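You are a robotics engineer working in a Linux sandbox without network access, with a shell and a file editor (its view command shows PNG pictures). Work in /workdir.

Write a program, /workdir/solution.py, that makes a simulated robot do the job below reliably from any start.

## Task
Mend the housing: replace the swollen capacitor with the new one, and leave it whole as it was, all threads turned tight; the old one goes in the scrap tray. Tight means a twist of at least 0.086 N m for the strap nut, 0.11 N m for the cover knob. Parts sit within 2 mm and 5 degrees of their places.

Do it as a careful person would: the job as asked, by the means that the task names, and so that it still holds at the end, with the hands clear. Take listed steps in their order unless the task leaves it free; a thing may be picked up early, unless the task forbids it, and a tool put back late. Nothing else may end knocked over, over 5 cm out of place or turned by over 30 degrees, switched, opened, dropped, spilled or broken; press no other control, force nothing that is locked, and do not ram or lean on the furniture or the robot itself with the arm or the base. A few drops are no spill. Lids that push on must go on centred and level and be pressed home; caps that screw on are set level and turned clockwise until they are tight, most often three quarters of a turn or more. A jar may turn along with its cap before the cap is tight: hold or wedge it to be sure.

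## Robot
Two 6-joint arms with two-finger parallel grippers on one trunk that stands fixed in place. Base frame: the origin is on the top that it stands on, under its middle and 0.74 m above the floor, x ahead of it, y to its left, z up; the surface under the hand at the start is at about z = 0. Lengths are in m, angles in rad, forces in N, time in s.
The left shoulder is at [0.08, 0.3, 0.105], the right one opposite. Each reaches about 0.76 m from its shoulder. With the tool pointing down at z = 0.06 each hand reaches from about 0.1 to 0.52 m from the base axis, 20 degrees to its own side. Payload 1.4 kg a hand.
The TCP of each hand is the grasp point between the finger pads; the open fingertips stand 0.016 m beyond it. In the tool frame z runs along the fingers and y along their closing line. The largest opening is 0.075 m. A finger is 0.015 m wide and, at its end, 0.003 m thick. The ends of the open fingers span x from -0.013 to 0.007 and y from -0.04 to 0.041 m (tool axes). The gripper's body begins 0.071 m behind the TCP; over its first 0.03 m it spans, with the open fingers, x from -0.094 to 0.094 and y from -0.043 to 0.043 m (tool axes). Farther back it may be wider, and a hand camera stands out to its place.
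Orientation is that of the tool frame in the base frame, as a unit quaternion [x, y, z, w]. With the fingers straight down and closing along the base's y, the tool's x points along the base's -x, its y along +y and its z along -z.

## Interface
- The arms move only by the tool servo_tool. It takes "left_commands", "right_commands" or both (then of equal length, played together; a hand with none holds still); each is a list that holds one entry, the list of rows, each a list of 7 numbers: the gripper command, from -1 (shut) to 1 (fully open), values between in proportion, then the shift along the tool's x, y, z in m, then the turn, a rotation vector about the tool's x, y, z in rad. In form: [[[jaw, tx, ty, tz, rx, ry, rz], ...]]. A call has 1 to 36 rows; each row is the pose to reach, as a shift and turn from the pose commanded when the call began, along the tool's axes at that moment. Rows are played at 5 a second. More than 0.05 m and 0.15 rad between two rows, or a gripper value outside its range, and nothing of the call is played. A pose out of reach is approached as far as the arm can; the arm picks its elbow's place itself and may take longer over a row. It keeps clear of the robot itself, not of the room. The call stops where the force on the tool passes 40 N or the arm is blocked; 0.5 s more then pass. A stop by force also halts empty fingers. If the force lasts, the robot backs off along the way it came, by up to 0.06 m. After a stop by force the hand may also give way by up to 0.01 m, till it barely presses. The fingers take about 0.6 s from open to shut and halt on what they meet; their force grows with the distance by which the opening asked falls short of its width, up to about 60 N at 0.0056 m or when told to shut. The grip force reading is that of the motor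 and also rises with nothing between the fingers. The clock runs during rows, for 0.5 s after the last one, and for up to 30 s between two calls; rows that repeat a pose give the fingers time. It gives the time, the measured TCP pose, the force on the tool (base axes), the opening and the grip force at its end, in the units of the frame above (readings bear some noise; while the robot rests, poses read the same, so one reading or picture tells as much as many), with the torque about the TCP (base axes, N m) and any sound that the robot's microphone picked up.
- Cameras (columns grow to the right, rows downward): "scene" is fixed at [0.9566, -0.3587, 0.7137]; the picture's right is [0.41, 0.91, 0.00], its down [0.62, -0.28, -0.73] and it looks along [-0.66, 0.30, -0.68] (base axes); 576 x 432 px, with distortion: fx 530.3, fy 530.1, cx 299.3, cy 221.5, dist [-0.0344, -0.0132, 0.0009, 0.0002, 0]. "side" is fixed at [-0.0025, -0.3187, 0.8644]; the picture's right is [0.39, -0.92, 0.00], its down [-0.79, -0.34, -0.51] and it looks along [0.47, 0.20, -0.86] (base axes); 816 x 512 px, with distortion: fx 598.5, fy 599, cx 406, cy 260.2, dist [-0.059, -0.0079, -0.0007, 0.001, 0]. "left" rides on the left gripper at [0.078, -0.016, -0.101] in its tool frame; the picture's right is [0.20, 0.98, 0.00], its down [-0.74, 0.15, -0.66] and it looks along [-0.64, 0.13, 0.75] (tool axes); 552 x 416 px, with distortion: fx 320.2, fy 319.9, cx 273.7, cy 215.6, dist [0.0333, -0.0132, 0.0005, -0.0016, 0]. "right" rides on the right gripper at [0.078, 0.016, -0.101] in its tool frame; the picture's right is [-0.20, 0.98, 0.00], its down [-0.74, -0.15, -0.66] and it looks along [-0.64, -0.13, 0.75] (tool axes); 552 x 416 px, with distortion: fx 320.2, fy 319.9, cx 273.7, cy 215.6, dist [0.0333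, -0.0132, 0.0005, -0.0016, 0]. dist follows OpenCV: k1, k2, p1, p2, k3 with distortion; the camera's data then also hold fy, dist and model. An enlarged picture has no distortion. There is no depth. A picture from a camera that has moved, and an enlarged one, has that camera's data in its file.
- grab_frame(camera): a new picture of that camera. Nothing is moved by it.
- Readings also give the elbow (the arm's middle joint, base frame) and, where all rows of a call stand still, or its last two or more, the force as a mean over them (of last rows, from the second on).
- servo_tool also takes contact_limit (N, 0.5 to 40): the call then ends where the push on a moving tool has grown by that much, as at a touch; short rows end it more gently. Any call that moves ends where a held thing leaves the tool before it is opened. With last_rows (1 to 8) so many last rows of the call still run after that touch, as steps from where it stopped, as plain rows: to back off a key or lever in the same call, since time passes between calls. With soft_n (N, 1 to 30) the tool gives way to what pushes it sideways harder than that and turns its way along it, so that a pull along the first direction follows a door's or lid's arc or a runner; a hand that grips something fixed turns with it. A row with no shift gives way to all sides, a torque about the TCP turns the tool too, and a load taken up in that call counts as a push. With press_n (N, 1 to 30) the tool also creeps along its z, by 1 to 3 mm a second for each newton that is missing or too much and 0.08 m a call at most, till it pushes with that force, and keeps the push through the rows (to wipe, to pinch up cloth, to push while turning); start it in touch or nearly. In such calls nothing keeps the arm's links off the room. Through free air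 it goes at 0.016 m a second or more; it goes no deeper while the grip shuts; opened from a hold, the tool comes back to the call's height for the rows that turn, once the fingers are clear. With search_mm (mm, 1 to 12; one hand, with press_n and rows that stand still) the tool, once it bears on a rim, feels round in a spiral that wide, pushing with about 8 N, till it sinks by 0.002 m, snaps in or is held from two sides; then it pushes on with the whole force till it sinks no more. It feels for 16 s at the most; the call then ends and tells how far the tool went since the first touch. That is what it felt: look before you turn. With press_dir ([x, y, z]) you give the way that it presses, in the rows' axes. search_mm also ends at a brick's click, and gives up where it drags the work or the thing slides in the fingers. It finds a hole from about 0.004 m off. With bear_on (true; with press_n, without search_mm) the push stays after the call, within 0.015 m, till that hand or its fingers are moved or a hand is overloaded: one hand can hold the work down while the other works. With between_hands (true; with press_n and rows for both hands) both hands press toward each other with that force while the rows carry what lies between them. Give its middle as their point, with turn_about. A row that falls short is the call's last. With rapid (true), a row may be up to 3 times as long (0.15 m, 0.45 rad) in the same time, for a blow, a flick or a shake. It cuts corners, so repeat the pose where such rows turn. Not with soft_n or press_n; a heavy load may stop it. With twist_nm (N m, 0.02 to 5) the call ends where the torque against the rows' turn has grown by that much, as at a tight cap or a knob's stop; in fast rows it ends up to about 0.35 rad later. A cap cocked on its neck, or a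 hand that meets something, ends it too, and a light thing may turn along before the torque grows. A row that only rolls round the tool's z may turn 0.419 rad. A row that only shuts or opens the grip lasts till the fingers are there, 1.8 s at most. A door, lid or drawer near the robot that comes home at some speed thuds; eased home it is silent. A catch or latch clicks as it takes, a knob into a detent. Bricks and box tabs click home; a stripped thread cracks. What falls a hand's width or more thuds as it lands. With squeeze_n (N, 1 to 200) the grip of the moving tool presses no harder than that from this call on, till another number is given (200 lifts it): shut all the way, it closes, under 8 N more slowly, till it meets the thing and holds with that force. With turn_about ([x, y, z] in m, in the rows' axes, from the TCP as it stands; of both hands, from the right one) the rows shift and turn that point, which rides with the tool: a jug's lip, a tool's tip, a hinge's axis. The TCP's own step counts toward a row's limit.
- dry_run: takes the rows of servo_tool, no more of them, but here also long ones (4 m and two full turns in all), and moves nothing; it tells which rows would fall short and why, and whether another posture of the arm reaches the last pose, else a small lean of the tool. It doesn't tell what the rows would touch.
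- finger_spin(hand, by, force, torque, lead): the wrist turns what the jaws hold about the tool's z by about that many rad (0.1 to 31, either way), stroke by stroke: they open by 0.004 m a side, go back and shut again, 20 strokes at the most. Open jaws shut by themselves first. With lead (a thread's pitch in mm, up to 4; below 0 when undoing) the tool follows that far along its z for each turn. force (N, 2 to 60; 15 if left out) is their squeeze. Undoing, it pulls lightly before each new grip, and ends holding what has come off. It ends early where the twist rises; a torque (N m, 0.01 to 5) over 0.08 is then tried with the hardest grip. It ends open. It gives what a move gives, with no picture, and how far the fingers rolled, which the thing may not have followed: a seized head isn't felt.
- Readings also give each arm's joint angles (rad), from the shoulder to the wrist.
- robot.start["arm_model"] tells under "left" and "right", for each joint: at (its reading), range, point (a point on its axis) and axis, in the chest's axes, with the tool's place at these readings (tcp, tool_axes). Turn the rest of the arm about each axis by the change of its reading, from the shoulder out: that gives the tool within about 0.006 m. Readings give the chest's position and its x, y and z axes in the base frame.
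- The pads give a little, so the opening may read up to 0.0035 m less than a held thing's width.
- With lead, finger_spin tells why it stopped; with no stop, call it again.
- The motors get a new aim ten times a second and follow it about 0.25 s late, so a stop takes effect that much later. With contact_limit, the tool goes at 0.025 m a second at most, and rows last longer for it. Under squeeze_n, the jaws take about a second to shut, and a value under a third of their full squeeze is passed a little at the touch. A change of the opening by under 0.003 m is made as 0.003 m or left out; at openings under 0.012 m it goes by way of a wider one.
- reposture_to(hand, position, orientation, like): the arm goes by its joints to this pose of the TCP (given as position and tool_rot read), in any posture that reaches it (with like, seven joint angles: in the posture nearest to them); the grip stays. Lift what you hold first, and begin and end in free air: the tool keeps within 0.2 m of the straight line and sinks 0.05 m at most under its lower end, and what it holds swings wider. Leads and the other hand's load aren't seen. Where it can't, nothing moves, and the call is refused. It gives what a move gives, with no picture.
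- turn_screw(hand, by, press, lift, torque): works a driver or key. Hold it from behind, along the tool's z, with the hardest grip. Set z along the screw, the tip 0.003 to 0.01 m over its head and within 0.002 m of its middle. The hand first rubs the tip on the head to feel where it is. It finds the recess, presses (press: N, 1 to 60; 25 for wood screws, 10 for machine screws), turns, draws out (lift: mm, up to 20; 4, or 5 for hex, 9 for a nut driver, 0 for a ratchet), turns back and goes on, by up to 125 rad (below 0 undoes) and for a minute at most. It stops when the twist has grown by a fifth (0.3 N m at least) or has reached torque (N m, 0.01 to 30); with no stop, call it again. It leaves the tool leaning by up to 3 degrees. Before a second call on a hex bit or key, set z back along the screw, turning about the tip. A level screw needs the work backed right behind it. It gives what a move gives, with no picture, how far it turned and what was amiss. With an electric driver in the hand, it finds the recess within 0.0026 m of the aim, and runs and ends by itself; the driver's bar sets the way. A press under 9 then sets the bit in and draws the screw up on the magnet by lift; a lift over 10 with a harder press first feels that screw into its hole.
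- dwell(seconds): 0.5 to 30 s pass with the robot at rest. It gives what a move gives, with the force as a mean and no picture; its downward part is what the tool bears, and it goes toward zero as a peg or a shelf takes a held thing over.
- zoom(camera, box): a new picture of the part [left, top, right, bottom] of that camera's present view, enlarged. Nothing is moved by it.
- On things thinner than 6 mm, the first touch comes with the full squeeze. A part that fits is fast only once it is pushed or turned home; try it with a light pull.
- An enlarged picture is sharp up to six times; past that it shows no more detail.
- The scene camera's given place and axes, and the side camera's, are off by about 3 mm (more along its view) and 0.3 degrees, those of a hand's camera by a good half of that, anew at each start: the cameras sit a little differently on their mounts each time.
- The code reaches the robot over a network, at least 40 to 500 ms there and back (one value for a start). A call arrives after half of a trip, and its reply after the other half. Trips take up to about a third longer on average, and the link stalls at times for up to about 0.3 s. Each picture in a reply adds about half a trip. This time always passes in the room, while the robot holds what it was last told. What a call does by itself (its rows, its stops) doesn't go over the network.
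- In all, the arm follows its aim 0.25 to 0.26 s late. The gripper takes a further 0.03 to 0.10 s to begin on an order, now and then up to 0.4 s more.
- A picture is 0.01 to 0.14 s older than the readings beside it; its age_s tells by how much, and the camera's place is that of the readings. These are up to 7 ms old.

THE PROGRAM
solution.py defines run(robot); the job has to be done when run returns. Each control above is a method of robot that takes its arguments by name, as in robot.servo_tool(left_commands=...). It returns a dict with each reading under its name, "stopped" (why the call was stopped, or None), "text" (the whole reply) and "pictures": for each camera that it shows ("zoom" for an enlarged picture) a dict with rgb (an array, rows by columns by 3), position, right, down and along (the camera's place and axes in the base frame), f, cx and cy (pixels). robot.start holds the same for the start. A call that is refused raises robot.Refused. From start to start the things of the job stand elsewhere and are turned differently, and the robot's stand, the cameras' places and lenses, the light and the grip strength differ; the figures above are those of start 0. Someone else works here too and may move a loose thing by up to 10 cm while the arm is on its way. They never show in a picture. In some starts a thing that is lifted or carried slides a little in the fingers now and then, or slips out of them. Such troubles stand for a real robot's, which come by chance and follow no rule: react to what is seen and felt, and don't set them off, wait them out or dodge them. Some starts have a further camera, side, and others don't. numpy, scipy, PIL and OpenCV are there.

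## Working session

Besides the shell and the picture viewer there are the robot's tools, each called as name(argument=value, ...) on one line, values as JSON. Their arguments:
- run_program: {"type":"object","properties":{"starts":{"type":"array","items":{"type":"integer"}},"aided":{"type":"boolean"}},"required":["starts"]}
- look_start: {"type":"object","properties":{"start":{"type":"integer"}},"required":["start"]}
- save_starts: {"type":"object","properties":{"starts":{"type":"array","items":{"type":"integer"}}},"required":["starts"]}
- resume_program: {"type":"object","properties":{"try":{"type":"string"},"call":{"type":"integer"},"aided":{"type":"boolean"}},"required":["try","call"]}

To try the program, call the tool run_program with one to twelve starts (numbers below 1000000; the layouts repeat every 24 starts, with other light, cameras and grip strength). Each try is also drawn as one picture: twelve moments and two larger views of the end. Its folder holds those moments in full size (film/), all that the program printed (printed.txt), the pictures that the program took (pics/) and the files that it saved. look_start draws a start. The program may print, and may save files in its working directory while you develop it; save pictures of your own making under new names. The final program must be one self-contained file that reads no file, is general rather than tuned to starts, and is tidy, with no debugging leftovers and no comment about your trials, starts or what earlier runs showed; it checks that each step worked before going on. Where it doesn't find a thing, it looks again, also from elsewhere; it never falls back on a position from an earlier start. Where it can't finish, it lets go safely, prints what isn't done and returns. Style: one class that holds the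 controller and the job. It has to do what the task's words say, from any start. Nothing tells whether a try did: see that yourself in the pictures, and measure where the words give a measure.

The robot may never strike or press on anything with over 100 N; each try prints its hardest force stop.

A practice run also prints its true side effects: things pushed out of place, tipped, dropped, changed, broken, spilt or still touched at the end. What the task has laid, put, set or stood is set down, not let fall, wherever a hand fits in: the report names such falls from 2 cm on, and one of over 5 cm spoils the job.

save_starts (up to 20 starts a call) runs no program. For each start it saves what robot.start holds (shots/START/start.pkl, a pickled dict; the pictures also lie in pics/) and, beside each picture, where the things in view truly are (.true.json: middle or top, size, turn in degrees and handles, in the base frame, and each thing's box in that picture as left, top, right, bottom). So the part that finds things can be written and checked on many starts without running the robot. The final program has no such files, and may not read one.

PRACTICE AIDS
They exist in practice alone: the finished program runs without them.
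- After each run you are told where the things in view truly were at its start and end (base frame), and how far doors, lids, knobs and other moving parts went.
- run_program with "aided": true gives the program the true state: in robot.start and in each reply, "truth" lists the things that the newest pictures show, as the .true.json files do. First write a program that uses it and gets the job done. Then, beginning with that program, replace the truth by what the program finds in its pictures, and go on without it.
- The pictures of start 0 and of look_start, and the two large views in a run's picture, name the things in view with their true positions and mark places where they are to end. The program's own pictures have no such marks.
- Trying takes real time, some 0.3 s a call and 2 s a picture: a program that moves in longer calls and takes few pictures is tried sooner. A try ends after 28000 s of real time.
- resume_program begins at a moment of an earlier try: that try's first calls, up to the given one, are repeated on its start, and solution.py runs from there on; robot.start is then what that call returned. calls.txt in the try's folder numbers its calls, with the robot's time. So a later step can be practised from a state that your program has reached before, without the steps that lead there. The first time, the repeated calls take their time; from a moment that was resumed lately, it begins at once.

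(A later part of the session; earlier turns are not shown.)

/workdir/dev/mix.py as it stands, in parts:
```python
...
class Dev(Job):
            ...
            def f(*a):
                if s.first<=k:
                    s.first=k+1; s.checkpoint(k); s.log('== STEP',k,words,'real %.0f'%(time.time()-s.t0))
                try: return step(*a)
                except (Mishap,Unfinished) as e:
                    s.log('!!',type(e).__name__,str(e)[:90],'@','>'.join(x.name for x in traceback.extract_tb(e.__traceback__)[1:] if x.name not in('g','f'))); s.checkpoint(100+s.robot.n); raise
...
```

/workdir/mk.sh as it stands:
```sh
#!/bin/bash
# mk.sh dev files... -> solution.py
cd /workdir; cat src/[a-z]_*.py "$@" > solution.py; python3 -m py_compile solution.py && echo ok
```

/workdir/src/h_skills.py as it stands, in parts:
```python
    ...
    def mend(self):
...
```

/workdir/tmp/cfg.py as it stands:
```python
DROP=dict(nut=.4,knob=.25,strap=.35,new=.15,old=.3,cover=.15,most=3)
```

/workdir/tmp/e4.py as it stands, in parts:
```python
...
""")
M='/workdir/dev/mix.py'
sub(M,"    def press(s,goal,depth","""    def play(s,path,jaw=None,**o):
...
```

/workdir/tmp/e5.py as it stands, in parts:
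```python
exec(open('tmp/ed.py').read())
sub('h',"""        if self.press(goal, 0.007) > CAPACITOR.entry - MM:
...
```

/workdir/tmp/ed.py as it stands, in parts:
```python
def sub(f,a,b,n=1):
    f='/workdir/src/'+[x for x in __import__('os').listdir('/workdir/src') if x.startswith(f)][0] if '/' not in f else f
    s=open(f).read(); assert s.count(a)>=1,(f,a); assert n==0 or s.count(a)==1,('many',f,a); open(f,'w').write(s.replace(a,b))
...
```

```bash
cd /workdir; cat dev/mix.py; cat tmp/ck.py tmp/n1.py; cat tmp/st.sh tmp/r.sh
```

```text
# ---- development only
import pickle, time, traceback, glob, io, os, gzip
np.set_printoptions(precision=1, suppress=True, linewidth=170)
KINDS={k:globals()[k] for k in 'HOUSING TRAY BOARD LEAFLET COVER KNOB NUT STRAP CAPACITOR SWOLLEN'.split()}
class Pk(pickle.Pickler):
    def persistent_id(s,o): return next((k for k,v in KINDS.items() if v is o),None)
class Un(pickle.Unpickler):
    def persistent_load(s,k): return KINDS[k]
class Proxy:
    def __init__(s,robot): s.r=robot; s.start=robot.start; s.Refused=robot.Refused; s.n=0; s.truth={}
    def __getattr__(s,k):
        f=getattr(s.r,k)
        def g(**a):
            r=f(**a); s.n+=1
            for k,t in enumerate(r.get('truth') or []): s.truth[t['name']+(str(k%2) if 'nut' in t['name'] else '')]=t
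            return r
        return g
FITS=[]; _fit=fit_shape
def fit_shape(views,shape,*a,**k):
    f=_fit(views,shape,*a,**k); f.view=views[0]; f.shape=shape; FITS.append(f); del FITS[:-200]; return f
TRACE=open('trace.txt','w'); LOG=open('log.pkl','wb'); LASTV=[None]
def record(*x): Pk(LOG).dump(x); LOG.flush()
class Dev(Job):
    def __init__(s,robot,resume=None):
        robot=Proxy(robot); s.first=0; s.nv=0; s.t0=time.time()
        if resume:
            d=Un(gzip.open('/workdir/runs/%s/%d.ck'%resume,'rb')).load(); robot.start=dict(robot.start,**d.pop('start')); robot.n=d.pop('n'); vars(s).update(dict(barred=[],sounds=''),**d); [(vars(t).setdefault('misses',0),vars(t).setdefault('doubts',0),vars(t).setdefault('fallen',True if t.holder=='table' and t.local is not None and (t.local[2,2]<.7 or not t.sure) else False)) for t in s.things.values()]; s.robot=robot; s.first=resume[1]+(resume[0]<'039' and resume[1]>2)
            for a in s.arms.values(): a.skin=hand_skin(a.mount)
            s.cells=lattice((0.15, 0), 0.7, 0.005)
        else: super().__init__(robot)
    def log(s,*a): print('%d %.0f'%(s.robot.n,s.reading['t']),*a,file=TRACE,flush=True)
    def checkpoint(s,name):
        d={k:v for k,v in vars(s).items() if k not in('robot','t0','cells')}; d['reading']={k:v for k,v in s.reading.items() if k!='pictures'}
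        for a in s.arms.values(): a.lens.rgb=a.lens.image=a.lens.blind=None
        with gzip.open('%s.ck'%name,'wb',1) as f: Pk(f).dump(dict(d,start=dict(s.robot.start,pictures=dict.fromkeys(s.robot.start['pictures'])),n=s.robot.n))
    def steps(s):
        def wrap_(k,words,step):
            def f(*a):
                if s.first<=k:
                    s.first=k+1; s.checkpoint(k); s.log('== STEP',k,words,'real %.0f'%(time.time()-s.t0))
                try: return step(*a)
                except (Mishap,Unfinished) as e:
                    s.log('!!',type(e).__name__,str(e)[:90],'@','>'.join(x.name for x in traceback.extract_tb(e.__traceback__)[1:] if x.name not in('g','f'))); s.checkpoint(100+s.robot.n); raise
            return f
        return [(w,wrap_(k,w,st),*n) for k,(w,st,*n) in enumerate(super().steps())][s.first:LAST]
    def look(s,*a,**k):
        v=super().look(*a,**k); v.n=s.nv=s.nv+1; v.call=s.robot.n; LASTV[0]=v
        d={k:x for k,x in vars(v).items() if k not in('image','rgb','blind')}
        record('view',dict(d,rgb=cv2.imencode('.png',v.rgb)[1],blind=cv2.imencode('.png',v.blind)[1],mount=s.camera_mount(),truth=s.robot.truth)); return v
    def command(s,rows,bound=False,**o):
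        try: return super().command(rows,bound,**o)
        finally:
            r=s.reading; h=s.arm.side; extra=[l for l in r['text'].split('\n') if 'heard' in l or 'short' in l]
            record('call',dict(n=s.robot.n,side=h,rows=rows,o=o,tool=s.tool(),lead=s.arm.lead,housing=s.housing(),rd={k:v for k,v in r.items() if k not in('pictures','truth')}))
            if extra or r['stopped'] and 'torque grew' not in r['stopped']: s.log('   call',str(r['stopped'])[:70],*[x[-90:] for x in extra],'F',np.array(r[h+'_wrist_force']))
    def play(s,path,jaw=None,**o):
        if DROP and s.held and len(path)>2 and sys._getframe(1).f_code.co_name=='approach':
            if not hasattr(s,'rng'): s.rng=np.random.default_rng(int(s.robot.start['pictures']['scene']['rgb'].sum()) if s.robot.start['pictures']['scene'] else SEED); s.drops=0
            if s.drops<DROP['most'] and s.rng.random()<DROP.get(s.held.name.split()[0],0):
                s.drops+=1; k=s.rng.integers(1,len(path)); super().play(path[:k]); s.log(' DROP',s.held.name,s.middle(s.held)*1e3)
                s.robot.servo_tool(**{s.arm.side+'_commands':[[[jaw_for(s.gap()+.008),0,0,0,0,0,0]]]}); s.set_jaw(); s.set_jaw(); path=path[k:]
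        return super().play(path,jaw,**o)
    def press(s,goal,depth,*a,**k):
        h=super().press(goal,depth,*a,**k); s.log('  press %.0f -> %.1f'%(depth*1e3,h*1e3),'off',difference(s.tool(),goal)[:2]*1e3,'F',s.value('wrist_force'),sys._getframe(1).f_code.co_name); return h
    def follow(s,poses,**o):
        r=super().follow(poses,**o)
        if sys._getframe(1).f_code.co_name=='close': s.log('  rock h %.1f'%((s.tool()[2,3]-poses[-1][2,3])*1e3+1),'F',s.value('wrist_force'))
        return r
    def grasp(s,t,w):
        s.log(' grasp',t.name,'lean %.0f r %.0f'%(np.arccos(-s.tool()[2,2])/DEG,s.reach(s.tool()[:3,3])*1e3))
        super().grasp(t,w); s.log('   gap %.1f/%.1f'%(s.gap()*1e3,w*1e3))
    def missed(s,t,w): s.log('   MISS gap %.1f/%.1f'%(s.gap()*1e3,w*1e3)); super().missed(t,w)
    def reach_into(s,t,aim): s.log('  reach_into'); super().reach_into(t,aim)
    def turning_range(s,t):
        r=super().turning_range(t); s.log('  range lean %.2f span %.2f'%(r[0],r[2]-r[1])); return r
    def release(s,holder,place,o):
        s.log(' release',s.held.name,holder,place[:3,3]*1e3,'tilt %.0f'%(np.arccos(min(1,place[2,2]))/DEG)); super().release(holder,place,o)
    def stroke(s,t,grip,a,b,rise,pull=0.0,*x,**k):
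        r=super().stroke(t,grip,a,b,rise,pull,*x,**k); d=carry(s.tool(),TIP)-s.place_on_thread(t)-t.kind.hold*EZ
        s.log('  %s %.2f pull %.0f raised %.1f d%s gap %.1f Tz %.2f'%('stroke' if k.get('bound') else 'back',s.hand_yaw()-a,pull*1e3,t.raised*1e3,d*1e3,s.gap()*1e3,s.value('wrist_torque')[2]),'STOP' if r else '')
        return r
import sys
def traced(name,what):
    def g(s,*a,**k):
        t=s.things['housing'] if what=='housing' else s.held if what=='held' else a[0] if what=='arg' else None
        if t and t.local is None: t=None; what_=None
        else: what_=what
        FITS.clear(); P=(t.local if what=='held' else s.place(t)) if t else None; r='raised'
        try: r=getattr(Job,name)(s,*a,**k); return r
        finally:
            out=''; v=LASTV[0]
            if t: Q=t.local if what=='held' else s.place(t); d=difference(Q,P); out='%s d%s r%s'%(t.name,d[:3]*1e3,d[3:]/DEG)
            F=[f for f in FITS if f.view.rgb is v.rgb]
            if F:
                f=next((f for f in F if t and np.allclose(f.place[:3,3],t.local[:3,3])),None) or max(F[-(3 if name=='sight_seated' else 12):],key=lambda f:f.support)
                im=v.rgb.copy(); im[v.blind>0]=(im[v.blind>0]*.7+[40,0,40]).astype(np.uint8)
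                for u in trace(f.view,f.shape,f.place)[1]: cv2.circle(im,tuple(np.round(u*16).astype(int)),16,(0,255,0),-1,cv2.LINE_AA,4)
                cv2.imwrite('v%03d.jpg'%v.n,im[...,::-1]); out+=' sup %.2f n%d v%d'%(f.support,f.count,v.n)
            if t: record('sight',dict(fn=name,name=t.name,kind=t.kind,prior=P,after=Q,v=v.n,square=getattr(t,'square',None)))
            if what_ in('arg','housing'):
                m=s.middle(t); c=[x for n,x in s.robot.truth.items() if 'centre' in x and {'old':'swollen','housing':'brown'}.get(t.name.split()[0],t.name.split()[0]) in n and not(t.name=='cover' and 'knob' in n)]
                if c:
                    x=min(c,key=lambda x:np.linalg.norm(m-x['centre'])); out+=' err%s'%((m-x['centre'])*1e3).round()
                    if x['tilt'] or Q[2,2]<.99: out+=' tilt %.0f/%.0f'%(np.arccos(min(1,Q[2,2]))/DEG,x['tilt'])
            if what=='housing' and s.sightings: out+=' mis %.0f'%s.sightings[-1].misfit
            s.log('  '+name,'' if r is True or r is np.True_ or r is None else 'h %.1f tilt %.1f'%(r[0]*1e3,r[1]/DEG) if isinstance(r,tuple) else str(r),out); FITS.clear()
    setattr(Dev,name,g)
for n,w in(('sight_housing','housing'),('scan_housing','housing'),('sight_held','held'),('sight','arg'),('make_out','arg'),('spot','arg'),('sight_flat','arg'),('find_camera',None),('check_face','arg'),('sight_seated','arg')):
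    if hasattr(Job,n): traced(n,w)
RESUME=None; LAST=None; DROP=None; SEED=1
def run(robot):
    j=Dev(robot,RESUME)
    try: j.mend()
    finally: j.log('== END')
exec(open('/workdir/dev/fake.py').read().split("if __name__")[0])
import gzip
def job(run,n):
    d=Un(gzip.open(f'/workdir/runs/{run}/{n}.ck','rb')).load(); j=Job.__new__(Job); d.pop('start'); vars(j).update(dict(barred=[],sounds=''),**d)
    [vars(t).setdefault('fallen',False) for t in j.things.values()]
    for a in j.arms.values(): a.skin=hand_skin(a.mount)
    j.cells=lattice((0.15, 0), 0.7, 0.005); return j
exec(open('/workdir/tmp/ck.py').read())
j=job('041_start123',602); t=j.things['nut 2']
goal,w,o=j.first_grip(t); print('grip',w,o,np.arccos(-goal[2,2])/DEG)
loc=inverse(goal)@j.place(t); t.holder,t.local,t.square,t.width=("hand",loc,True,w); j.held=t
grip=inverse(loc); print('slant',np.arccos(-grip[2,2])/DEG,'tip in nut',carry(grip,TIP)*1e3,'lowest',carry(grip,j.hand_points(0.029))[:,2].min()*1e3)
# st.sh run fromstep tostep [width]
awk "/STEP $2 /{f=1} /STEP $3 /{f=0} f" runs/$1/trace.txt | grep -v -E '(stroke|back) .*[0-9] $' | sed -e 's/  */ /g' | cut -c1-${4:-140}
# r.sh run step [last]: build for a resume
cd /workdir; echo "RESUME=('$1',$2); LAST=${3:-None}" > tmp/cfg.py; ./mk.sh dev/mix.py tmp/cfg.py $4; grep -m1 "STEP $2 " runs/$1/trace.txt
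```

```bash
cd /workdir; cp -r src tmp/src_ctx10; ./mk.sh; grep -c "development only" solution.py
```

```text
ok
0
```

run_program(starts=[129,130,131,132,133,134,135,136,137,138])

```text
start 129: the program ran to its end; ended at 1279 s after 701 calls; force stops 0; side effects: none; picture: runs/043_start129/film.png
truly, at the start (base frame, m): brown switch housing middle [0.336, 0.225, 0.049], turned 160.0 degrees; housing cover middle [0.336, 0.225, 0.052], turned 160.0 degrees; new capacitor middle [0.139, 0.101, 0.021], turned 104.0 degrees; cover knob middle [0.336, 0.225, 0.097], turned 160.0 degrees; scrap top [0.649, 0.079, 0.004], turned 167.0 degrees; switch housing leaflet middle [0.488, -0.138, 0.133], turned 174.0 degrees; scrap tray middle [0.649, 0.079, 0.015], turned 167.0 degrees; spares board middle [0.143, 0.064, 0.01], turned -165.0 degrees; upper motor cover middle [0.625, -0.07, -0.181], turned 180.0 degrees
truly, at the end (base frame, m): brown switch housing middle [0.336, 0.225, 0.049], turned 161.0 degrees; capacitor strap middle [0.346, 0.255, 0.062], turned 161.0 degrees; housing cover middle [0.192, 0.001, 0.036], turned 168.0 degrees; new capacitor middle [0.346, 0.254, 0.037], turned -20.0 degrees; strap nut middle [0.375, 0.244, 0.064], turned -57.0 degrees; strap nut middle [0.317, 0.265, 0.064], turned 162.0 degrees; cover knob middle [0.351, 0.339, 0.009], turned 99.0 degrees; swollen capacitor middle [0.659, 0.075, 0.014], turned -109.0 degrees; scrap top [0.649, 0.079, 0.004], turned 167.0 degrees; switch housing leaflet middle [0.488, -0.138, 0.133], turned 174.0 degrees; spares board middle [0.141, 0.065, 0.01], turned -164.0 degrees; upper motor cover middle [0.625, -0.07, -0.181], turned 180.0 degrees
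Trying again: the new capacitor slipped out of the fingers.
Trying again: the cover slipped out of the fingers.
Trying again: a move was cut short: stopped in row 1 (left hand): the held thing left the tool; the commanded pose is now the measured one.
Trying again: a move was cut short: stopped in row 1 (left hand): the held thing left the tool; the commanded pose is now the measured one.
Trying again: the new capacitor is not where it was.
Stopped: the cover cannot be found. Not done: fit the cover; fit the knob; clear the hands.

start 130: the program ran to its end; ended at 1342 s after 735 calls; force stops 0; side effects: none; picture: runs/043_start130/film.png
truly, at the start (base frame, m): brown switch housing middle [0.39, 0.241, 0.049], turned 148.0 degrees; housing cover middle [0.39, 0.241, 0.052], turned 148.0 degrees; new capacitor middle [0.058, 0.106, 0.016], turned 142.0 degrees; cover knob middle [0.39, 0.241, 0.097], turned 148.0 degrees; scrap top [0.637, 0.119, 0.004], turned 158.0 degrees; switch housing leaflet middle [0.465, -0.137, 0.133], turned -173.0 degrees; scrap tray middle [0.637, 0.119, 0.015], turned 158.0 degrees; spares board middle [0.136, 0.074, 0.01], turned -176.0 degrees
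truly, at the end (base frame, m): brown switch housing middle [0.389, 0.241, 0.049], turned 149.0 degrees; capacitor strap middle [0.405, 0.269, 0.062], turned 149.0 degrees; housing cover middle [0.389, 0.242, 0.052], turned 149.0 degrees; new capacitor middle [0.405, 0.268, 0.037], turned -31.0 degrees; cover knob middle [0.389, 0.241, 0.097], turned -121.0 degrees; swollen capacitor middle [0.617, 0.128, 0.014], turned -108.0 degrees; scrap top [0.637, 0.119, 0.004], turned 158.0 degrees; switch housing leaflet middle [0.465, -0.137, 0.133], turned -173.0 degrees; spares board middle [0.136, 0.074, 0.01], turned -176.0 degrees; scrap tray middle [0.637, 0.119, 0.015], turned 158.0 degrees
Trying again: the strap is not where it was.
The capacitor is replaced and the housing is closed and tight.

start 131: the program ran to its end; ended at 4572 s after 2429 calls; force stops 0; side effects: none; picture: runs/043_start131/film.png
truly, at the start (base frame, m): brown switch housing middle [0.22, -0.014, 0.049], turned -82.0 degrees; housing cover middle [0.22, -0.014, 0.052], turned -82.0 degrees; new capacitor middle [0.278, -0.196, 0.021], turned 25.0 degrees; cover knob middle [0.22, -0.014, 0.097], turned -82.0 degrees; scrap top [0.248, 0.389, 0.004], turned -89.0 degrees; scrap tray middle [0.248, 0.389, 0.015], turned -89.0 degrees; spares board middle [0.232, -0.196, 0.01], turned -93.0 degrees; switch housing leaflet middle [0.445, 0.042, 0.133], turned -85.0 degrees; motor cover board middle [0.37, 0.36, -0.198], turned -90.0 degrees; teal t-shirt middle [0.26, -0.621, 0.002], its own corners (two of the hem, then the upper outer ends) [[0.078, -0.881, 0.002], [0.442, -0.881, 0.003], [0.534, -0.494, 0.003], [-0.014, -0.494, 0.003]], the middle of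 its top edge [0.26, -0.397, 0.002], 100% lying open; rotor ring middle [0.37, 0.476, -0.19], turned -90.0 degrees
truly, at the end (base frame, m): brown switch housing middle [0.219, -0.014, 0.049], turned -83.0 degrees; housing cover middle [0.219, -0.013, 0.052], turned -82.0 degrees; new capacitor middle [0.188, -0.018, 0.037], turned -82.0 degrees; cover knob middle [0.219, -0.014, 0.097], turned 131.0 degrees; swollen capacitor middle [0.249, 0.388, 0.023], turned -65.0 degrees; scrap top [0.248, 0.389, 0.004], turned -89.0 degrees; switch housing leaflet middle [0.445, 0.042, 0.133], turned -85.0 degrees; spares board middle [0.232, -0.196, 0.01], turned -93.0 degrees; scrap tray middle [0.248, 0.389, 0.015], turned -89.0 degrees; teal t-shirt middle [0.26, -0.621, 0.002], its own corners (two of the hem, then the upper outer ends) [[0.078, -0.881, 0.002], [0.442, -0.881, 0.003], [0.534, -0.494, 0.003], [-0.014, -0.494, 0.003]], the middle of its top edge [0.26, -0.397, 0.002], 100% lying open
Trying again: the new capacitor does not stay upright.
Trying again: the new capacitor does not stay upright.
Trying again: the new capacitor does not stay upright.
Trying again: the new capacitor does not stay upright.
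Trying again: the new capacitor does not stay upright.
Trying again: the new capacitor does not stay upright.
Trying again: the new capacitor does not stay upright.
Trying again: the new capacitor does not stay upright.
Trying again: the new capacitor does not stay upright.
Trying again: the new capacitor does not stay upright.
Trying again: the new capacitor does not stay upright.
The capacitor is replaced and the housing is closed and tight.

start 132: the program ran to its end; ended at 1399 s after 668 calls; force stops 0; side effects: none; picture: runs/043_start132/film.png
truly, at the start (base frame, m): brown switch housing middle [0.197, 0.032, 0.049], turned -123.0 degrees; housing cover middle [0.197, 0.032, 0.052], turned -123.0 degrees; new capacitor middle [0.267, -0.219, 0.021], turned 130.0 degrees; cover knob middle [0.197, 0.032, 0.097], turned -123.0 degrees; scrap top [0.241, 0.364, 0.004], turned -79.0 degrees; scrap tray middle [0.241, 0.364, 0.015], turned -79.0 degrees; switch housing leaflet middle [0.438, 0.112, 0.133], turned -92.0 degrees; spares board middle [0.227, -0.203, 0.01], turned -105.0 degrees; teal t-shirt middle [0.26, -0.621, 0.002], its own corners (two of the hem, then the upper outer ends) [[0.078, -0.881, 0.002], [0.442, -0.881, 0.003], [0.534, -0.494, 0.003], [-0.014, -0.494, 0.003]], the middle of its top edge [0.26, -0.397, 0.002], 100% lying open
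truly, at the end (base frame, m): brown switch housing middle [0.197, 0.033, 0.049], turned -123.0 degrees; housing cover middle [0.197, 0.033, 0.052], turned -129.0 degrees; new capacitor middle [0.171, 0.049, 0.037], turned 57.0 degrees; cover knob middle [0.197, 0.033, 0.097], turned 10.0 degrees; swollen capacitor middle [0.24, 0.364, 0.023], turned -69.0 degrees; scrap top [0.241, 0.364, 0.004], turned -79.0 degrees; switch housing leaflet middle [0.438, 0.112, 0.133], turned -92.0 degrees; spares board middle [0.227, -0.203, 0.01], turned -105.0 degrees; scrap tray middle [0.241, 0.364, 0.015], turned -79.0 degrees; teal t-shirt middle [0.26, -0.621, 0.002], its own corners (two of the hem, then the upper outer ends) [[0.078, -0.881, 0.002], [0.442, -0.881, 0.003], [0.534, -0.494, 0.003], [-0.014, -0.494, 0.003]], the middle of its top edge [0.26, -0.397, 0.002], 100% lying open
Trying again: the new capacitor did not come to rest on the table.
Trying again: the new capacitor did not come to rest on the table.
Trying again: the new capacitor did not come to rest on the table.
Trying again: the new capacitor did not come to rest on the table.
Trying again: the new capacitor did not come to rest on the table.
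Trying again: the new capacitor did not come to rest on the table.
Trying again: the new capacitor did not come to rest on the table.
Trying again: the new capacitor did not come to rest on the table.
Trying again: the new capacitor did not come to rest on the table.
The capacitor is replaced and the housing is closed and tight.

start 133: the program ran to its end; ended at 1308 s after 623 calls; force stops 0; side effects: none; picture: runs/043_start133/film.png
truly, at the start (base frame, m): brown switch housing middle [0.308, 0.154, 0.049], turned -159.0 degrees; housing cover middle [0.308, 0.154, 0.052], turned -159.0 degrees; new capacitor middle [0.195, 0.159, 0.016], turned -117.0 degrees; cover knob middle [0.308, 0.154, 0.097], turned -159.0 degrees; scrap top [0.693, 0.075, 0.004], turned 180.0 degrees; switch housing leaflet middle [0.392, -0.115, 0.133], turned 174.0 degrees; spares board middle [0.121, 0.087, 0.01], turned 178.0 degrees; scrap tray middle [0.693, 0.075, 0.015], turned 180.0 degrees
truly, at the end (base frame, m): brown switch housing middle [0.308, 0.154, 0.049], turned -159.0 degrees; housing cover middle [0.308, 0.154, 0.052], turned -143.0 degrees; new capacitor middle [0.297, 0.183, 0.037], turned 21.0 degrees; strap nut middle [0.325, 0.194, 0.064], turned -172.0 degrees; strap nut middle [0.268, 0.172, 0.064], turned -136.0 degrees; cover knob middle [0.308, 0.154, 0.097], turned -152.0 degrees; swollen capacitor middle [0.714, 0.071, 0.014], turned -108.0 degrees; scrap top [0.693, 0.075, 0.004], turned 180.0 degrees; switch housing leaflet middle [0.392, -0.115, 0.133], turned 174.0 degrees; spares board middle [0.121, 0.087, 0.01], turned 178.0 degrees
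Trying again: the new capacitor lies otherwise than it seemed.
Trying again: the fingers missed the new capacitor.
The capacitor is replaced and the housing is closed and tight.

start 134: the program ran to its end; ended at 1293 s after 685 calls; force stops 0; side effects: none; picture: runs/043_start134/film.png
truly, at the start (base frame, m): brown switch housing middle [0.375, 0.12, 0.049], turned -108.0 degrees; housing cover middle [0.375, 0.12, 0.052], turned -108.0 degrees; new capacitor middle [0.113, -0.002, 0.014], turned -173.0 degrees; cover knob middle [0.375, 0.12, 0.097], turned -108.0 degrees; scrap top [0.663, 0.097, 0.004], turned -159.0 degrees; switch housing leaflet middle [0.508, -0.113, 0.133], turned 178.0 degrees; scrap tray middle [0.663, 0.097, 0.015], turned -159.0 degrees; spares board middle [0.131, 0.077, 0.01], turned -175.0 degrees
truly, at the end (base frame, m): brown switch housing middle [0.374, 0.12, 0.049], turned -109.0 degrees; capacitor strap middle [0.344, 0.129, 0.062], turned -109.0 degrees; housing cover middle [0.374, 0.12, 0.052], turned -106.0 degrees; new capacitor middle [0.345, 0.13, 0.037], turned 71.0 degrees; strap nut middle [0.335, 0.1, 0.064], turned 74.0 degrees; cover knob middle [0.374, 0.12, 0.097], turned -106.0 degrees; swollen capacitor middle [0.671, 0.091, 0.014], turned -107.0 degrees; scrap top [0.663, 0.097, 0.004], turned -159.0 degrees; switch housing leaflet middle [0.508, -0.113, 0.133], turned 178.0 degrees; spares board middle [0.131, 0.077, 0.01], turned -175.0 degrees; scrap tray middle [0.663, 0.097, 0.015], turned -159.0 degrees
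Trying again: the strap did not come to rest on the table.
Trying again: the new capacitor is not where it was.
The capacitor is replaced and the housing is closed and tight.

start 135: the program ran to its end; ended at 1252 s after 574 calls; force stops 0; side effects: none; picture: runs/043_start135/film.png
truly, at the start (base frame, m): brown switch housing middle [0.354, 0.233, 0.049], turned 163.0 degrees; housing cover middle [0.354, 0.233, 0.052], turned 163.0 degrees; new capacitor middle [0.186, 0.133, 0.021], turned -84.0 degrees; cover knob middle [0.354, 0.233, 0.097], turned 163.0 degrees; scrap top [0.648, 0.092, 0.004], turned 169.0 degrees; switch housing leaflet middle [0.386, -0.114, 0.133], turned -179.0 degrees; scrap tray middle [0.648, 0.092, 0.015], turned 169.0 degrees; spares board middle [0.14, 0.086, 0.01], turned -180.0 degrees
truly, at the end (base frame, m): brown switch housing middle [0.353, 0.234, 0.049], turned 163.0 degrees; housing cover middle [0.354, 0.233, 0.052], turned 163.0 degrees; new capacitor middle [0.363, 0.263, 0.037], turned 164.0 degrees; cover knob middle [0.353, 0.234, 0.097], turned -72.0 degrees; swollen capacitor middle [0.652, 0.091, 0.014], turned -110.0 degrees; scrap top [0.648, 0.092, 0.004], turned 169.0 degrees; switch housing leaflet middle [0.386, -0.114, 0.133], turned -179.0 degrees; spares board middle [0.14, 0.086, 0.01], turned -180.0 degrees; scrap tray middle [0.648, 0.092, 0.015], turned 169.0 degrees
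The capacitor is replaced and the housing is closed and tight.

start 136: the program ran to its end; ended at 1205 s after 627 calls; force stops 0; side effects: none; picture: runs/043_start136/film.png
truly, at the start (base frame, m): brown switch housing middle [0.376, -0.137, 0.049], turned -17.0 degrees; housing cover middle [0.376, -0.137, 0.052], turned -17.0 degrees; new capacitor middle [0.67, -0.077, 0.021], turned 40.0 degrees; cover knob middle [0.376, -0.137, 0.097], turned -17.0 degrees; scrap top [0.13, -0.075, 0.004], turned -9.0 degrees; switch housing leaflet middle [0.406, 0.135, 0.133], turned 8.0 degrees; scrap tray middle [0.13, -0.075, 0.015], turned -9.0 degrees; spares board middle [0.692, -0.102, 0.01], turned 36.0 degrees
truly, at the end (base frame, m): brown switch housing middle [0.374, -0.139, 0.049], turned -19.0 degrees; housing cover middle [0.374, -0.138, 0.052], turned -18.0 degrees; new capacitor middle [0.364, -0.168, 0.037], turned -19.0 degrees; cover knob middle [0.374, -0.139, 0.097], turned 87.0 degrees; swollen capacitor middle [0.126, -0.075, 0.023], turned -16.0 degrees; scrap top [0.13, -0.075, 0.004], turned -9.0 degrees; switch housing leaflet middle [0.406, 0.135, 0.133], turned 8.0 degrees; scrap tray middle [0.13, -0.075, 0.015], turned -9.0 degrees
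The capacitor is replaced and the housing is closed and tight.

start 137: the program ran to its end; ended at 1320 s after 645 calls; force stops 0; side effects: none; picture: runs/043_start137/film.png
truly, at the start (base frame, m): brown switch housing middle [0.378, -0.184, 0.049], turned 69.0 degrees; housing cover middle [0.378, -0.184, 0.052], turned 69.0 degrees; new capacitor middle [0.696, -0.151, 0.013], turned -2.0 degrees; cover knob middle [0.378, -0.184, 0.097], turned 69.0 degrees; scrap top [0.145, -0.111, 0.004], turned 4.0 degrees; switch housing leaflet middle [0.461, 0.14, 0.133], turned -11.0 degrees; scrap tray middle [0.145, -0.111, 0.015], turned 4.0 degrees; spares board middle [0.705, -0.075, 0.01], turned 0.0 degrees
truly, at the end (base frame, m): brown switch housing middle [0.378, -0.184, 0.049], turned 69.0 degrees; housing cover middle [0.378, -0.183, 0.052], turned 70.0 degrees; cover knob middle [0.378, -0.184, 0.097], turned 94.0 degrees; scrap top [0.145, -0.111, 0.004], turned 4.0 degrees; switch housing leaflet middle [0.461, 0.14, 0.133], turned -11.0 degrees; scrap tray middle [0.145, -0.111, 0.015], turned 4.0 degrees
Trying again: the new capacitor is not where it was.
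Trying again: a place is out of the arm's reach.
The capacitor is replaced and the housing is closed and tight.

start 138: the program ran to its end; ended at 1093 s after 623 calls; force stops 0; side effects: none; picture: runs/043_start138/film.png
truly, at the start (base frame, m): brown switch housing middle [0.365, -0.094, 0.049], turned -37.0 degrees; housing cover middle [0.365, -0.094, 0.052], turned -37.0 degrees; new capacitor middle [0.678, -0.113, 0.021], turned -176.0 degrees; cover knob middle [0.365, -0.094, 0.097], turned -37.0 degrees; scrap top [0.154, -0.111, 0.004], turned -13.0 degrees; switch housing leaflet middle [0.45, 0.132, 0.133], turned -4.0 degrees; spares board middle [0.616, -0.086, 0.01], turned 19.0 degrees; scrap tray middle [0.154, -0.111, 0.015], turned -13.0 degrees
truly, at the end (base frame, m): brown switch housing middle [0.365, -0.094, 0.049], turned -37.0 degrees; housing cover middle [0.365, -0.093, 0.052], turned -34.0 degrees; new capacitor middle [0.346, -0.118, 0.037], turned 143.0 degrees; cover knob middle [0.365, -0.094, 0.097], turned -41.0 degrees; swollen capacitor middle [0.151, -0.112, 0.023], turned -23.0 degrees; scrap top [0.154, -0.111, 0.004], turned -13.0 degrees; switch housing leaflet middle [0.45, 0.132, 0.133], turned -4.0 degrees; scrap tray middle [0.154, -0.111, 0.015], turned -13.0 degrees; spares board middle [0.616, -0.086, 0.01], turned 19.0 degrees
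Trying again: the new capacitor is not where it was.
Trying again: the new capacitor lies otherwise than it seemed.
Trying again: the strap is not where it was.
The capacitor is replaced and the housing is closed and tight.
```

```bash
cd /workdir; ls runs | tail -10; ls runs/043_start129 | head -20; ls runs/043_start129/pics | wc -l; cmp solution.py <(cat src/[a-z]_*.py) && echo same; tail -5 runs/043_start129/printed.txt; cat tmp/c.py
```

```text
043_start129
043_start130
043_start131
043_start132
043_start133
043_start134
043_start135
043_start136
043_start137
043_start138
calls.txt
film
film.png
pics
printed.txt
solution.py
250
same
Trying again: the cover slipped out of the fingers.
Trying again: a move was cut short: stopped in row 1 (left hand): the held thing left the tool; the commanded pose is now the measured one.
Trying again: a move was cut short: stopped in row 1 (left hand): the held thing left the tool; the commanded pose is now the measured one.
Trying again: the new capacitor is not where it was.
Stopped: the cover cannot be found. Not done: fit the cover; fit the knob; clear the hands.
exec(open('/workdir/dev/off.py').read()); np.set_printoptions(precision=1)
d=load(sys.argv[1],False)
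for c in d.calls:
    if int(sys.argv[2])<=c['n']<=int(sys.argv[3]):
        r=c["rd"]; h=c["side"]; T=inverse(c['housing'])@c['tool'] if len(sys.argv)<5 else c['tool']
        print(c['n'],'t%.1f'%r['t'],'n%d'%len(c['rows']),'j%.2f'%c['rows'][-1][0],np.array(c['rows'][-1][1:4])*1e3,'tip',carry(T,[0,0,.012])*1e3,'F',np.array(r[h+'_wrist_force']),'Tz %.2f'%r[h+'_wrist_torque'][2],'g%.1f'%(r[h+'_finger_gap']*1e3),'L',c['lead']*1e3,''.join(k[0] for k in c['o']))
```

View /workdir/runs/043_start129/film.png

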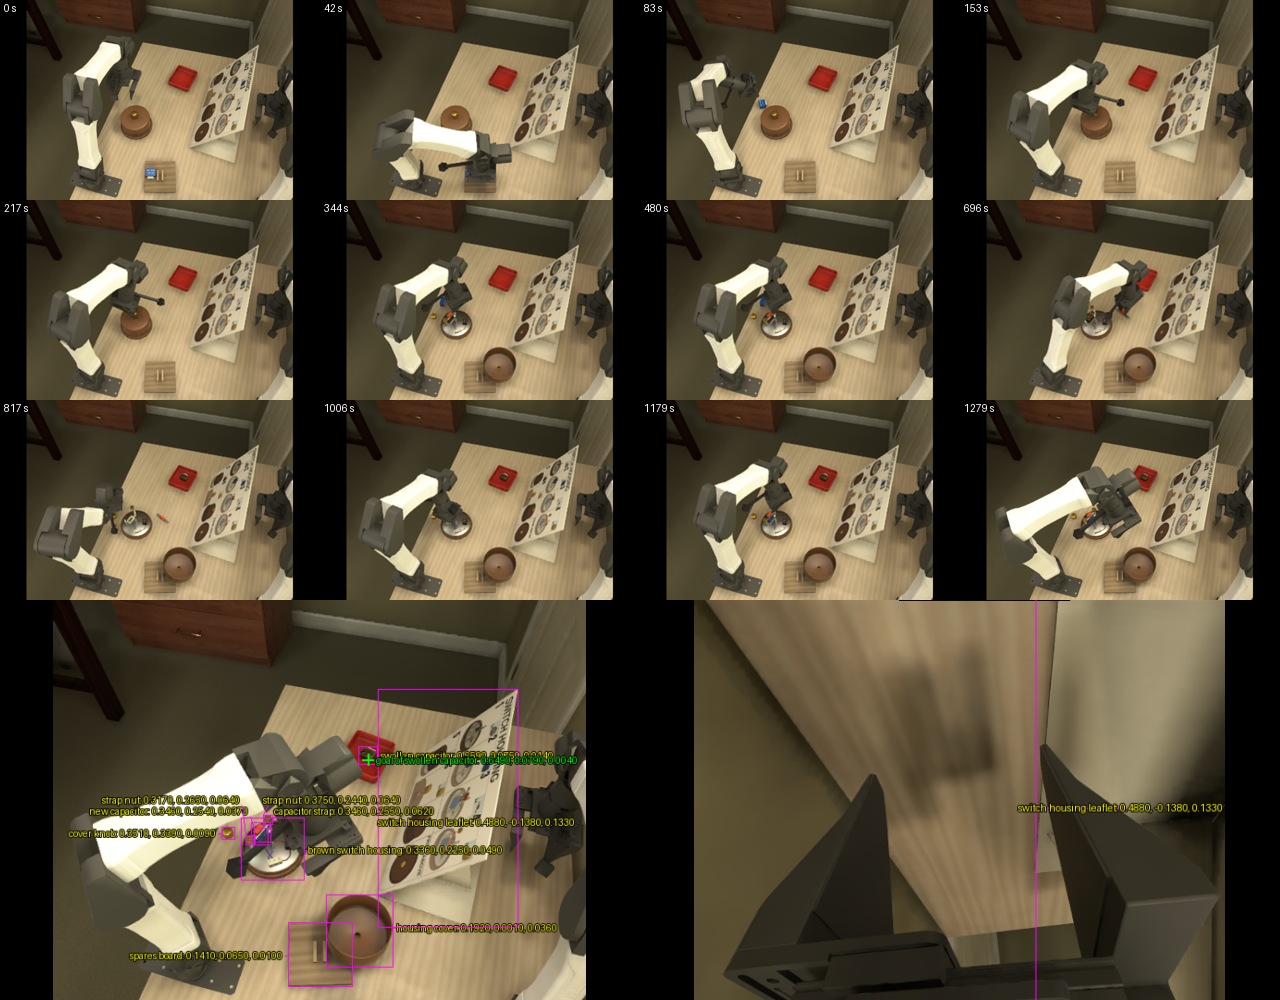

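```bash
cd /workdir; python3 - <<'E'
exec(open('tmp/ed.py').read())
sub('/workdir/dev/mix.py',"r=f(**a); s.n+=1\n","if s.n>MAXCALL: raise Cut()\n            r=f(**a); s.n+=1\n")
sub('/workdir/dev/mix.py',"class Proxy:","class Cut(Exception): pass\nclass Proxy:")
sub('/workdir/dev/mix.py',"DROP=None; SEED=1","DROP=None; SEED=1; MAXCALL=1e9")
sub('/workdir/dev/mix.py',"    try: j.mend()\n","    try: j.mend()\n    except Cut: pass\n")
E
echo "LAST=5; MAXCALL=130" > tmp/cfg.py; ./mk.sh dev/mix.py tmp/cfg.py; cat tmp/ed.py; cat tmp/s.py
```

```text
ok
def sub(f,a,b,n=1):
    f='/workdir/src/'+[x for x in __import__('os').listdir('/workdir/src') if x.startswith(f)][0] if '/' not in f else f
    s=open(f).read(); assert s.count(a)>=1,(f,a); assert n==0 or s.count(a)==1,('many',f,a); open(f,'w').write(s.replace(a,b))
def redef(f,name,text):
    """replace a method or function"""
    import re
    f='/workdir/src/'+[x for x in __import__('os').listdir('/workdir/src') if x.startswith(f)][0]
    s=open(f).read(); m=re.search(r'^( *)def %s\(.*?(?=^\1(?:def |# ---)|^[^ \n]|\Z)'%name,s[0:],re.S|re.M) if 0 else None
    L=s.split('\n'); i=[k for k,l in enumerate(L) if l.lstrip().startswith('def %s('%name) and len(l)-len(l.lstrip())<=4]; assert len(i)==1,(name,i); i=i[0]; ind=len(L[i])-len(L[i].lstrip()); k=i+1
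    while k<len(L) and (not L[k].strip() or len(L[k])-len(L[k].lstrip())>ind): k+=1
    while not L[k-1].strip(): k-=1
    new=text.strip('\n').split('\n') if text.strip() else []
    if not new:
        while k<len(L)-1 and not L[k].strip(): k+=1
    open(f,'w').write('\n'.join(L[:i]+new+L[k:]))
exec(open('/workdir/dev/off.py').read())
ims=[]; r=None
for k in sys.argv[3:]:
    if '_start' in k: r=glob.glob(f'/workdir/runs/{k}')[0]; tag=k.split('start')[1]; continue
    f=glob.glob(f'{r}/v{int(k):03d}.jpg' if k.isdigit() else f'{r}/{k}')
    if not f: print('none',k); continue
    im=cv2.imread(f[0])[...,::-1]; ims.append(label(cv2.resize(im,(552,int(552*im.shape[0]/im.shape[1])),interpolation=cv2.INTER_AREA),tag+':'+k))
mont(ims,int(sys.argv[1]),scale=float(sys.argv[2]))
```

run_program(starts=[131,132], aided=true)

```text
start 131: the program ran to its end; ended at 236 s after 131 calls; force stops 0; side effects: none; picture: runs/044_start131/film.png
truly, at the start (base frame, m): brown switch housing middle [0.22, -0.014, 0.049], turned -82.0 degrees; housing cover middle [0.22, -0.014, 0.052], turned -82.0 degrees; new capacitor middle [0.278, -0.196, 0.021], turned 25.0 degrees; cover knob middle [0.22, -0.014, 0.097], turned -82.0 degrees; scrap top [0.248, 0.389, 0.004], turned -89.0 degrees; scrap tray middle [0.248, 0.389, 0.015], turned -89.0 degrees; spares board middle [0.232, -0.196, 0.01], turned -93.0 degrees; switch housing leaflet middle [0.445, 0.042, 0.133], turned -85.0 degrees; motor cover board middle [0.37, 0.36, -0.198], turned -90.0 degrees; teal t-shirt middle [0.26, -0.621, 0.002], its own corners (two of the hem, then the upper outer ends) [[0.078, -0.881, 0.002], [0.442, -0.881, 0.003], [0.534, -0.494, 0.003], [-0.014, -0.494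, 0.003]], the middle of its top edge [0.26, -0.397, 0.002], 100% lying open; rotor ring middle [0.37, 0.476, -0.19], turned -90.0 degrees
truly, at the end (base frame, m): brown switch housing middle [0.22, -0.014, 0.049], turned -82.0 degrees; housing cover middle [0.22, -0.014, 0.052], turned -82.0 degrees; new capacitor middle [0.149, 0.063, 0.01], turned 24.0 degrees; cover knob middle [0.22, -0.014, 0.097], turned -82.0 degrees; scrap top [0.248, 0.389, 0.004], turned -89.0 degrees; spares board middle [0.232, -0.196, 0.01], turned -93.0 degrees; switch housing leaflet middle [0.445, 0.042, 0.133], turned -85.0 degrees; scrap tray middle [0.248, 0.389, 0.015], turned -89.0 degrees; teal t-shirt middle [0.26, -0.621, 0.002], its own corners (two of the hem, then the upper outer ends) [[0.078, -0.881, 0.002], [0.442, -0.881, 0.003], [0.534, -0.494, 0.003], [-0.014, -0.494, 0.003]], the middle of its top edge [0.26, -0.397, 0.002], 100% lying open; motor cover board middle [0.37, 0.36, -0.198], turned -90.0 degrees

start 132: the program ran to its end; ended at 222 s after 131 calls; force stops 0; side effects: sw new is still touched; picture: runs/044_start132/film.png
truly, at the start (base frame, m): brown switch housing middle [0.197, 0.032, 0.049], turned -123.0 degrees; housing cover middle [0.197, 0.032, 0.052], turned -123.0 degrees; new capacitor middle [0.267, -0.219, 0.021], turned 130.0 degrees; cover knob middle [0.197, 0.032, 0.097], turned -123.0 degrees; scrap top [0.241, 0.364, 0.004], turned -79.0 degrees; scrap tray middle [0.241, 0.364, 0.015], turned -79.0 degrees; switch housing leaflet middle [0.438, 0.112, 0.133], turned -92.0 degrees; spares board middle [0.227, -0.203, 0.01], turned -105.0 degrees; teal t-shirt middle [0.26, -0.621, 0.002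], its own corners (two of the hem, then the upper outer ends) [[0.078, -0.881, 0.002], [0.442, -0.881, 0.003], [0.534, -0.494, 0.003], [-0.014, -0.494, 0.003]], the middle of its top edge [0.26, -0.397, 0.002], 100% lying open
truly, at the end (base frame, m): brown switch housing middle [0.197, 0.032, 0.049], turned -123.0 degrees; housing cover middle [0.197, 0.032, 0.052], turned -123.0 degrees; new capacitor middle [-0.177, 0.102, 0.0], turned 113.0 degrees; cover knob middle [0.197, 0.032, 0.097], turned -123.0 degrees; scrap top [0.241, 0.364, 0.004], turned -79.0 degrees; teal t-shirt middle [0.26, -0.621, 0.002], its own corners (two of the hem, then the upper outer ends) [[0.078, -0.881, 0.002], [0.442, -0.881, 0.003], [0.534, -0.494, 0.003], [-0.014, -0.494, 0.003]], the middle of its top edge [0.26, -0.397, 0.002], 100% lying open
Trying again: the new capacitor did not come to rest on the table.
Trying again: the new capacitor did not come to rest on the table.
Trying again: the new capacitor did not come to rest on the table.
Trying again: the new capacitor did not come to rest on the table.
Trying again: the new capacitor did not come to rest on the table.
Trying again: the new capacitor did not come to rest on the table.
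Trying again: the new capacitor did not come to rest on the table.
Trying again: the new capacitor did not come to rest on the table.
```

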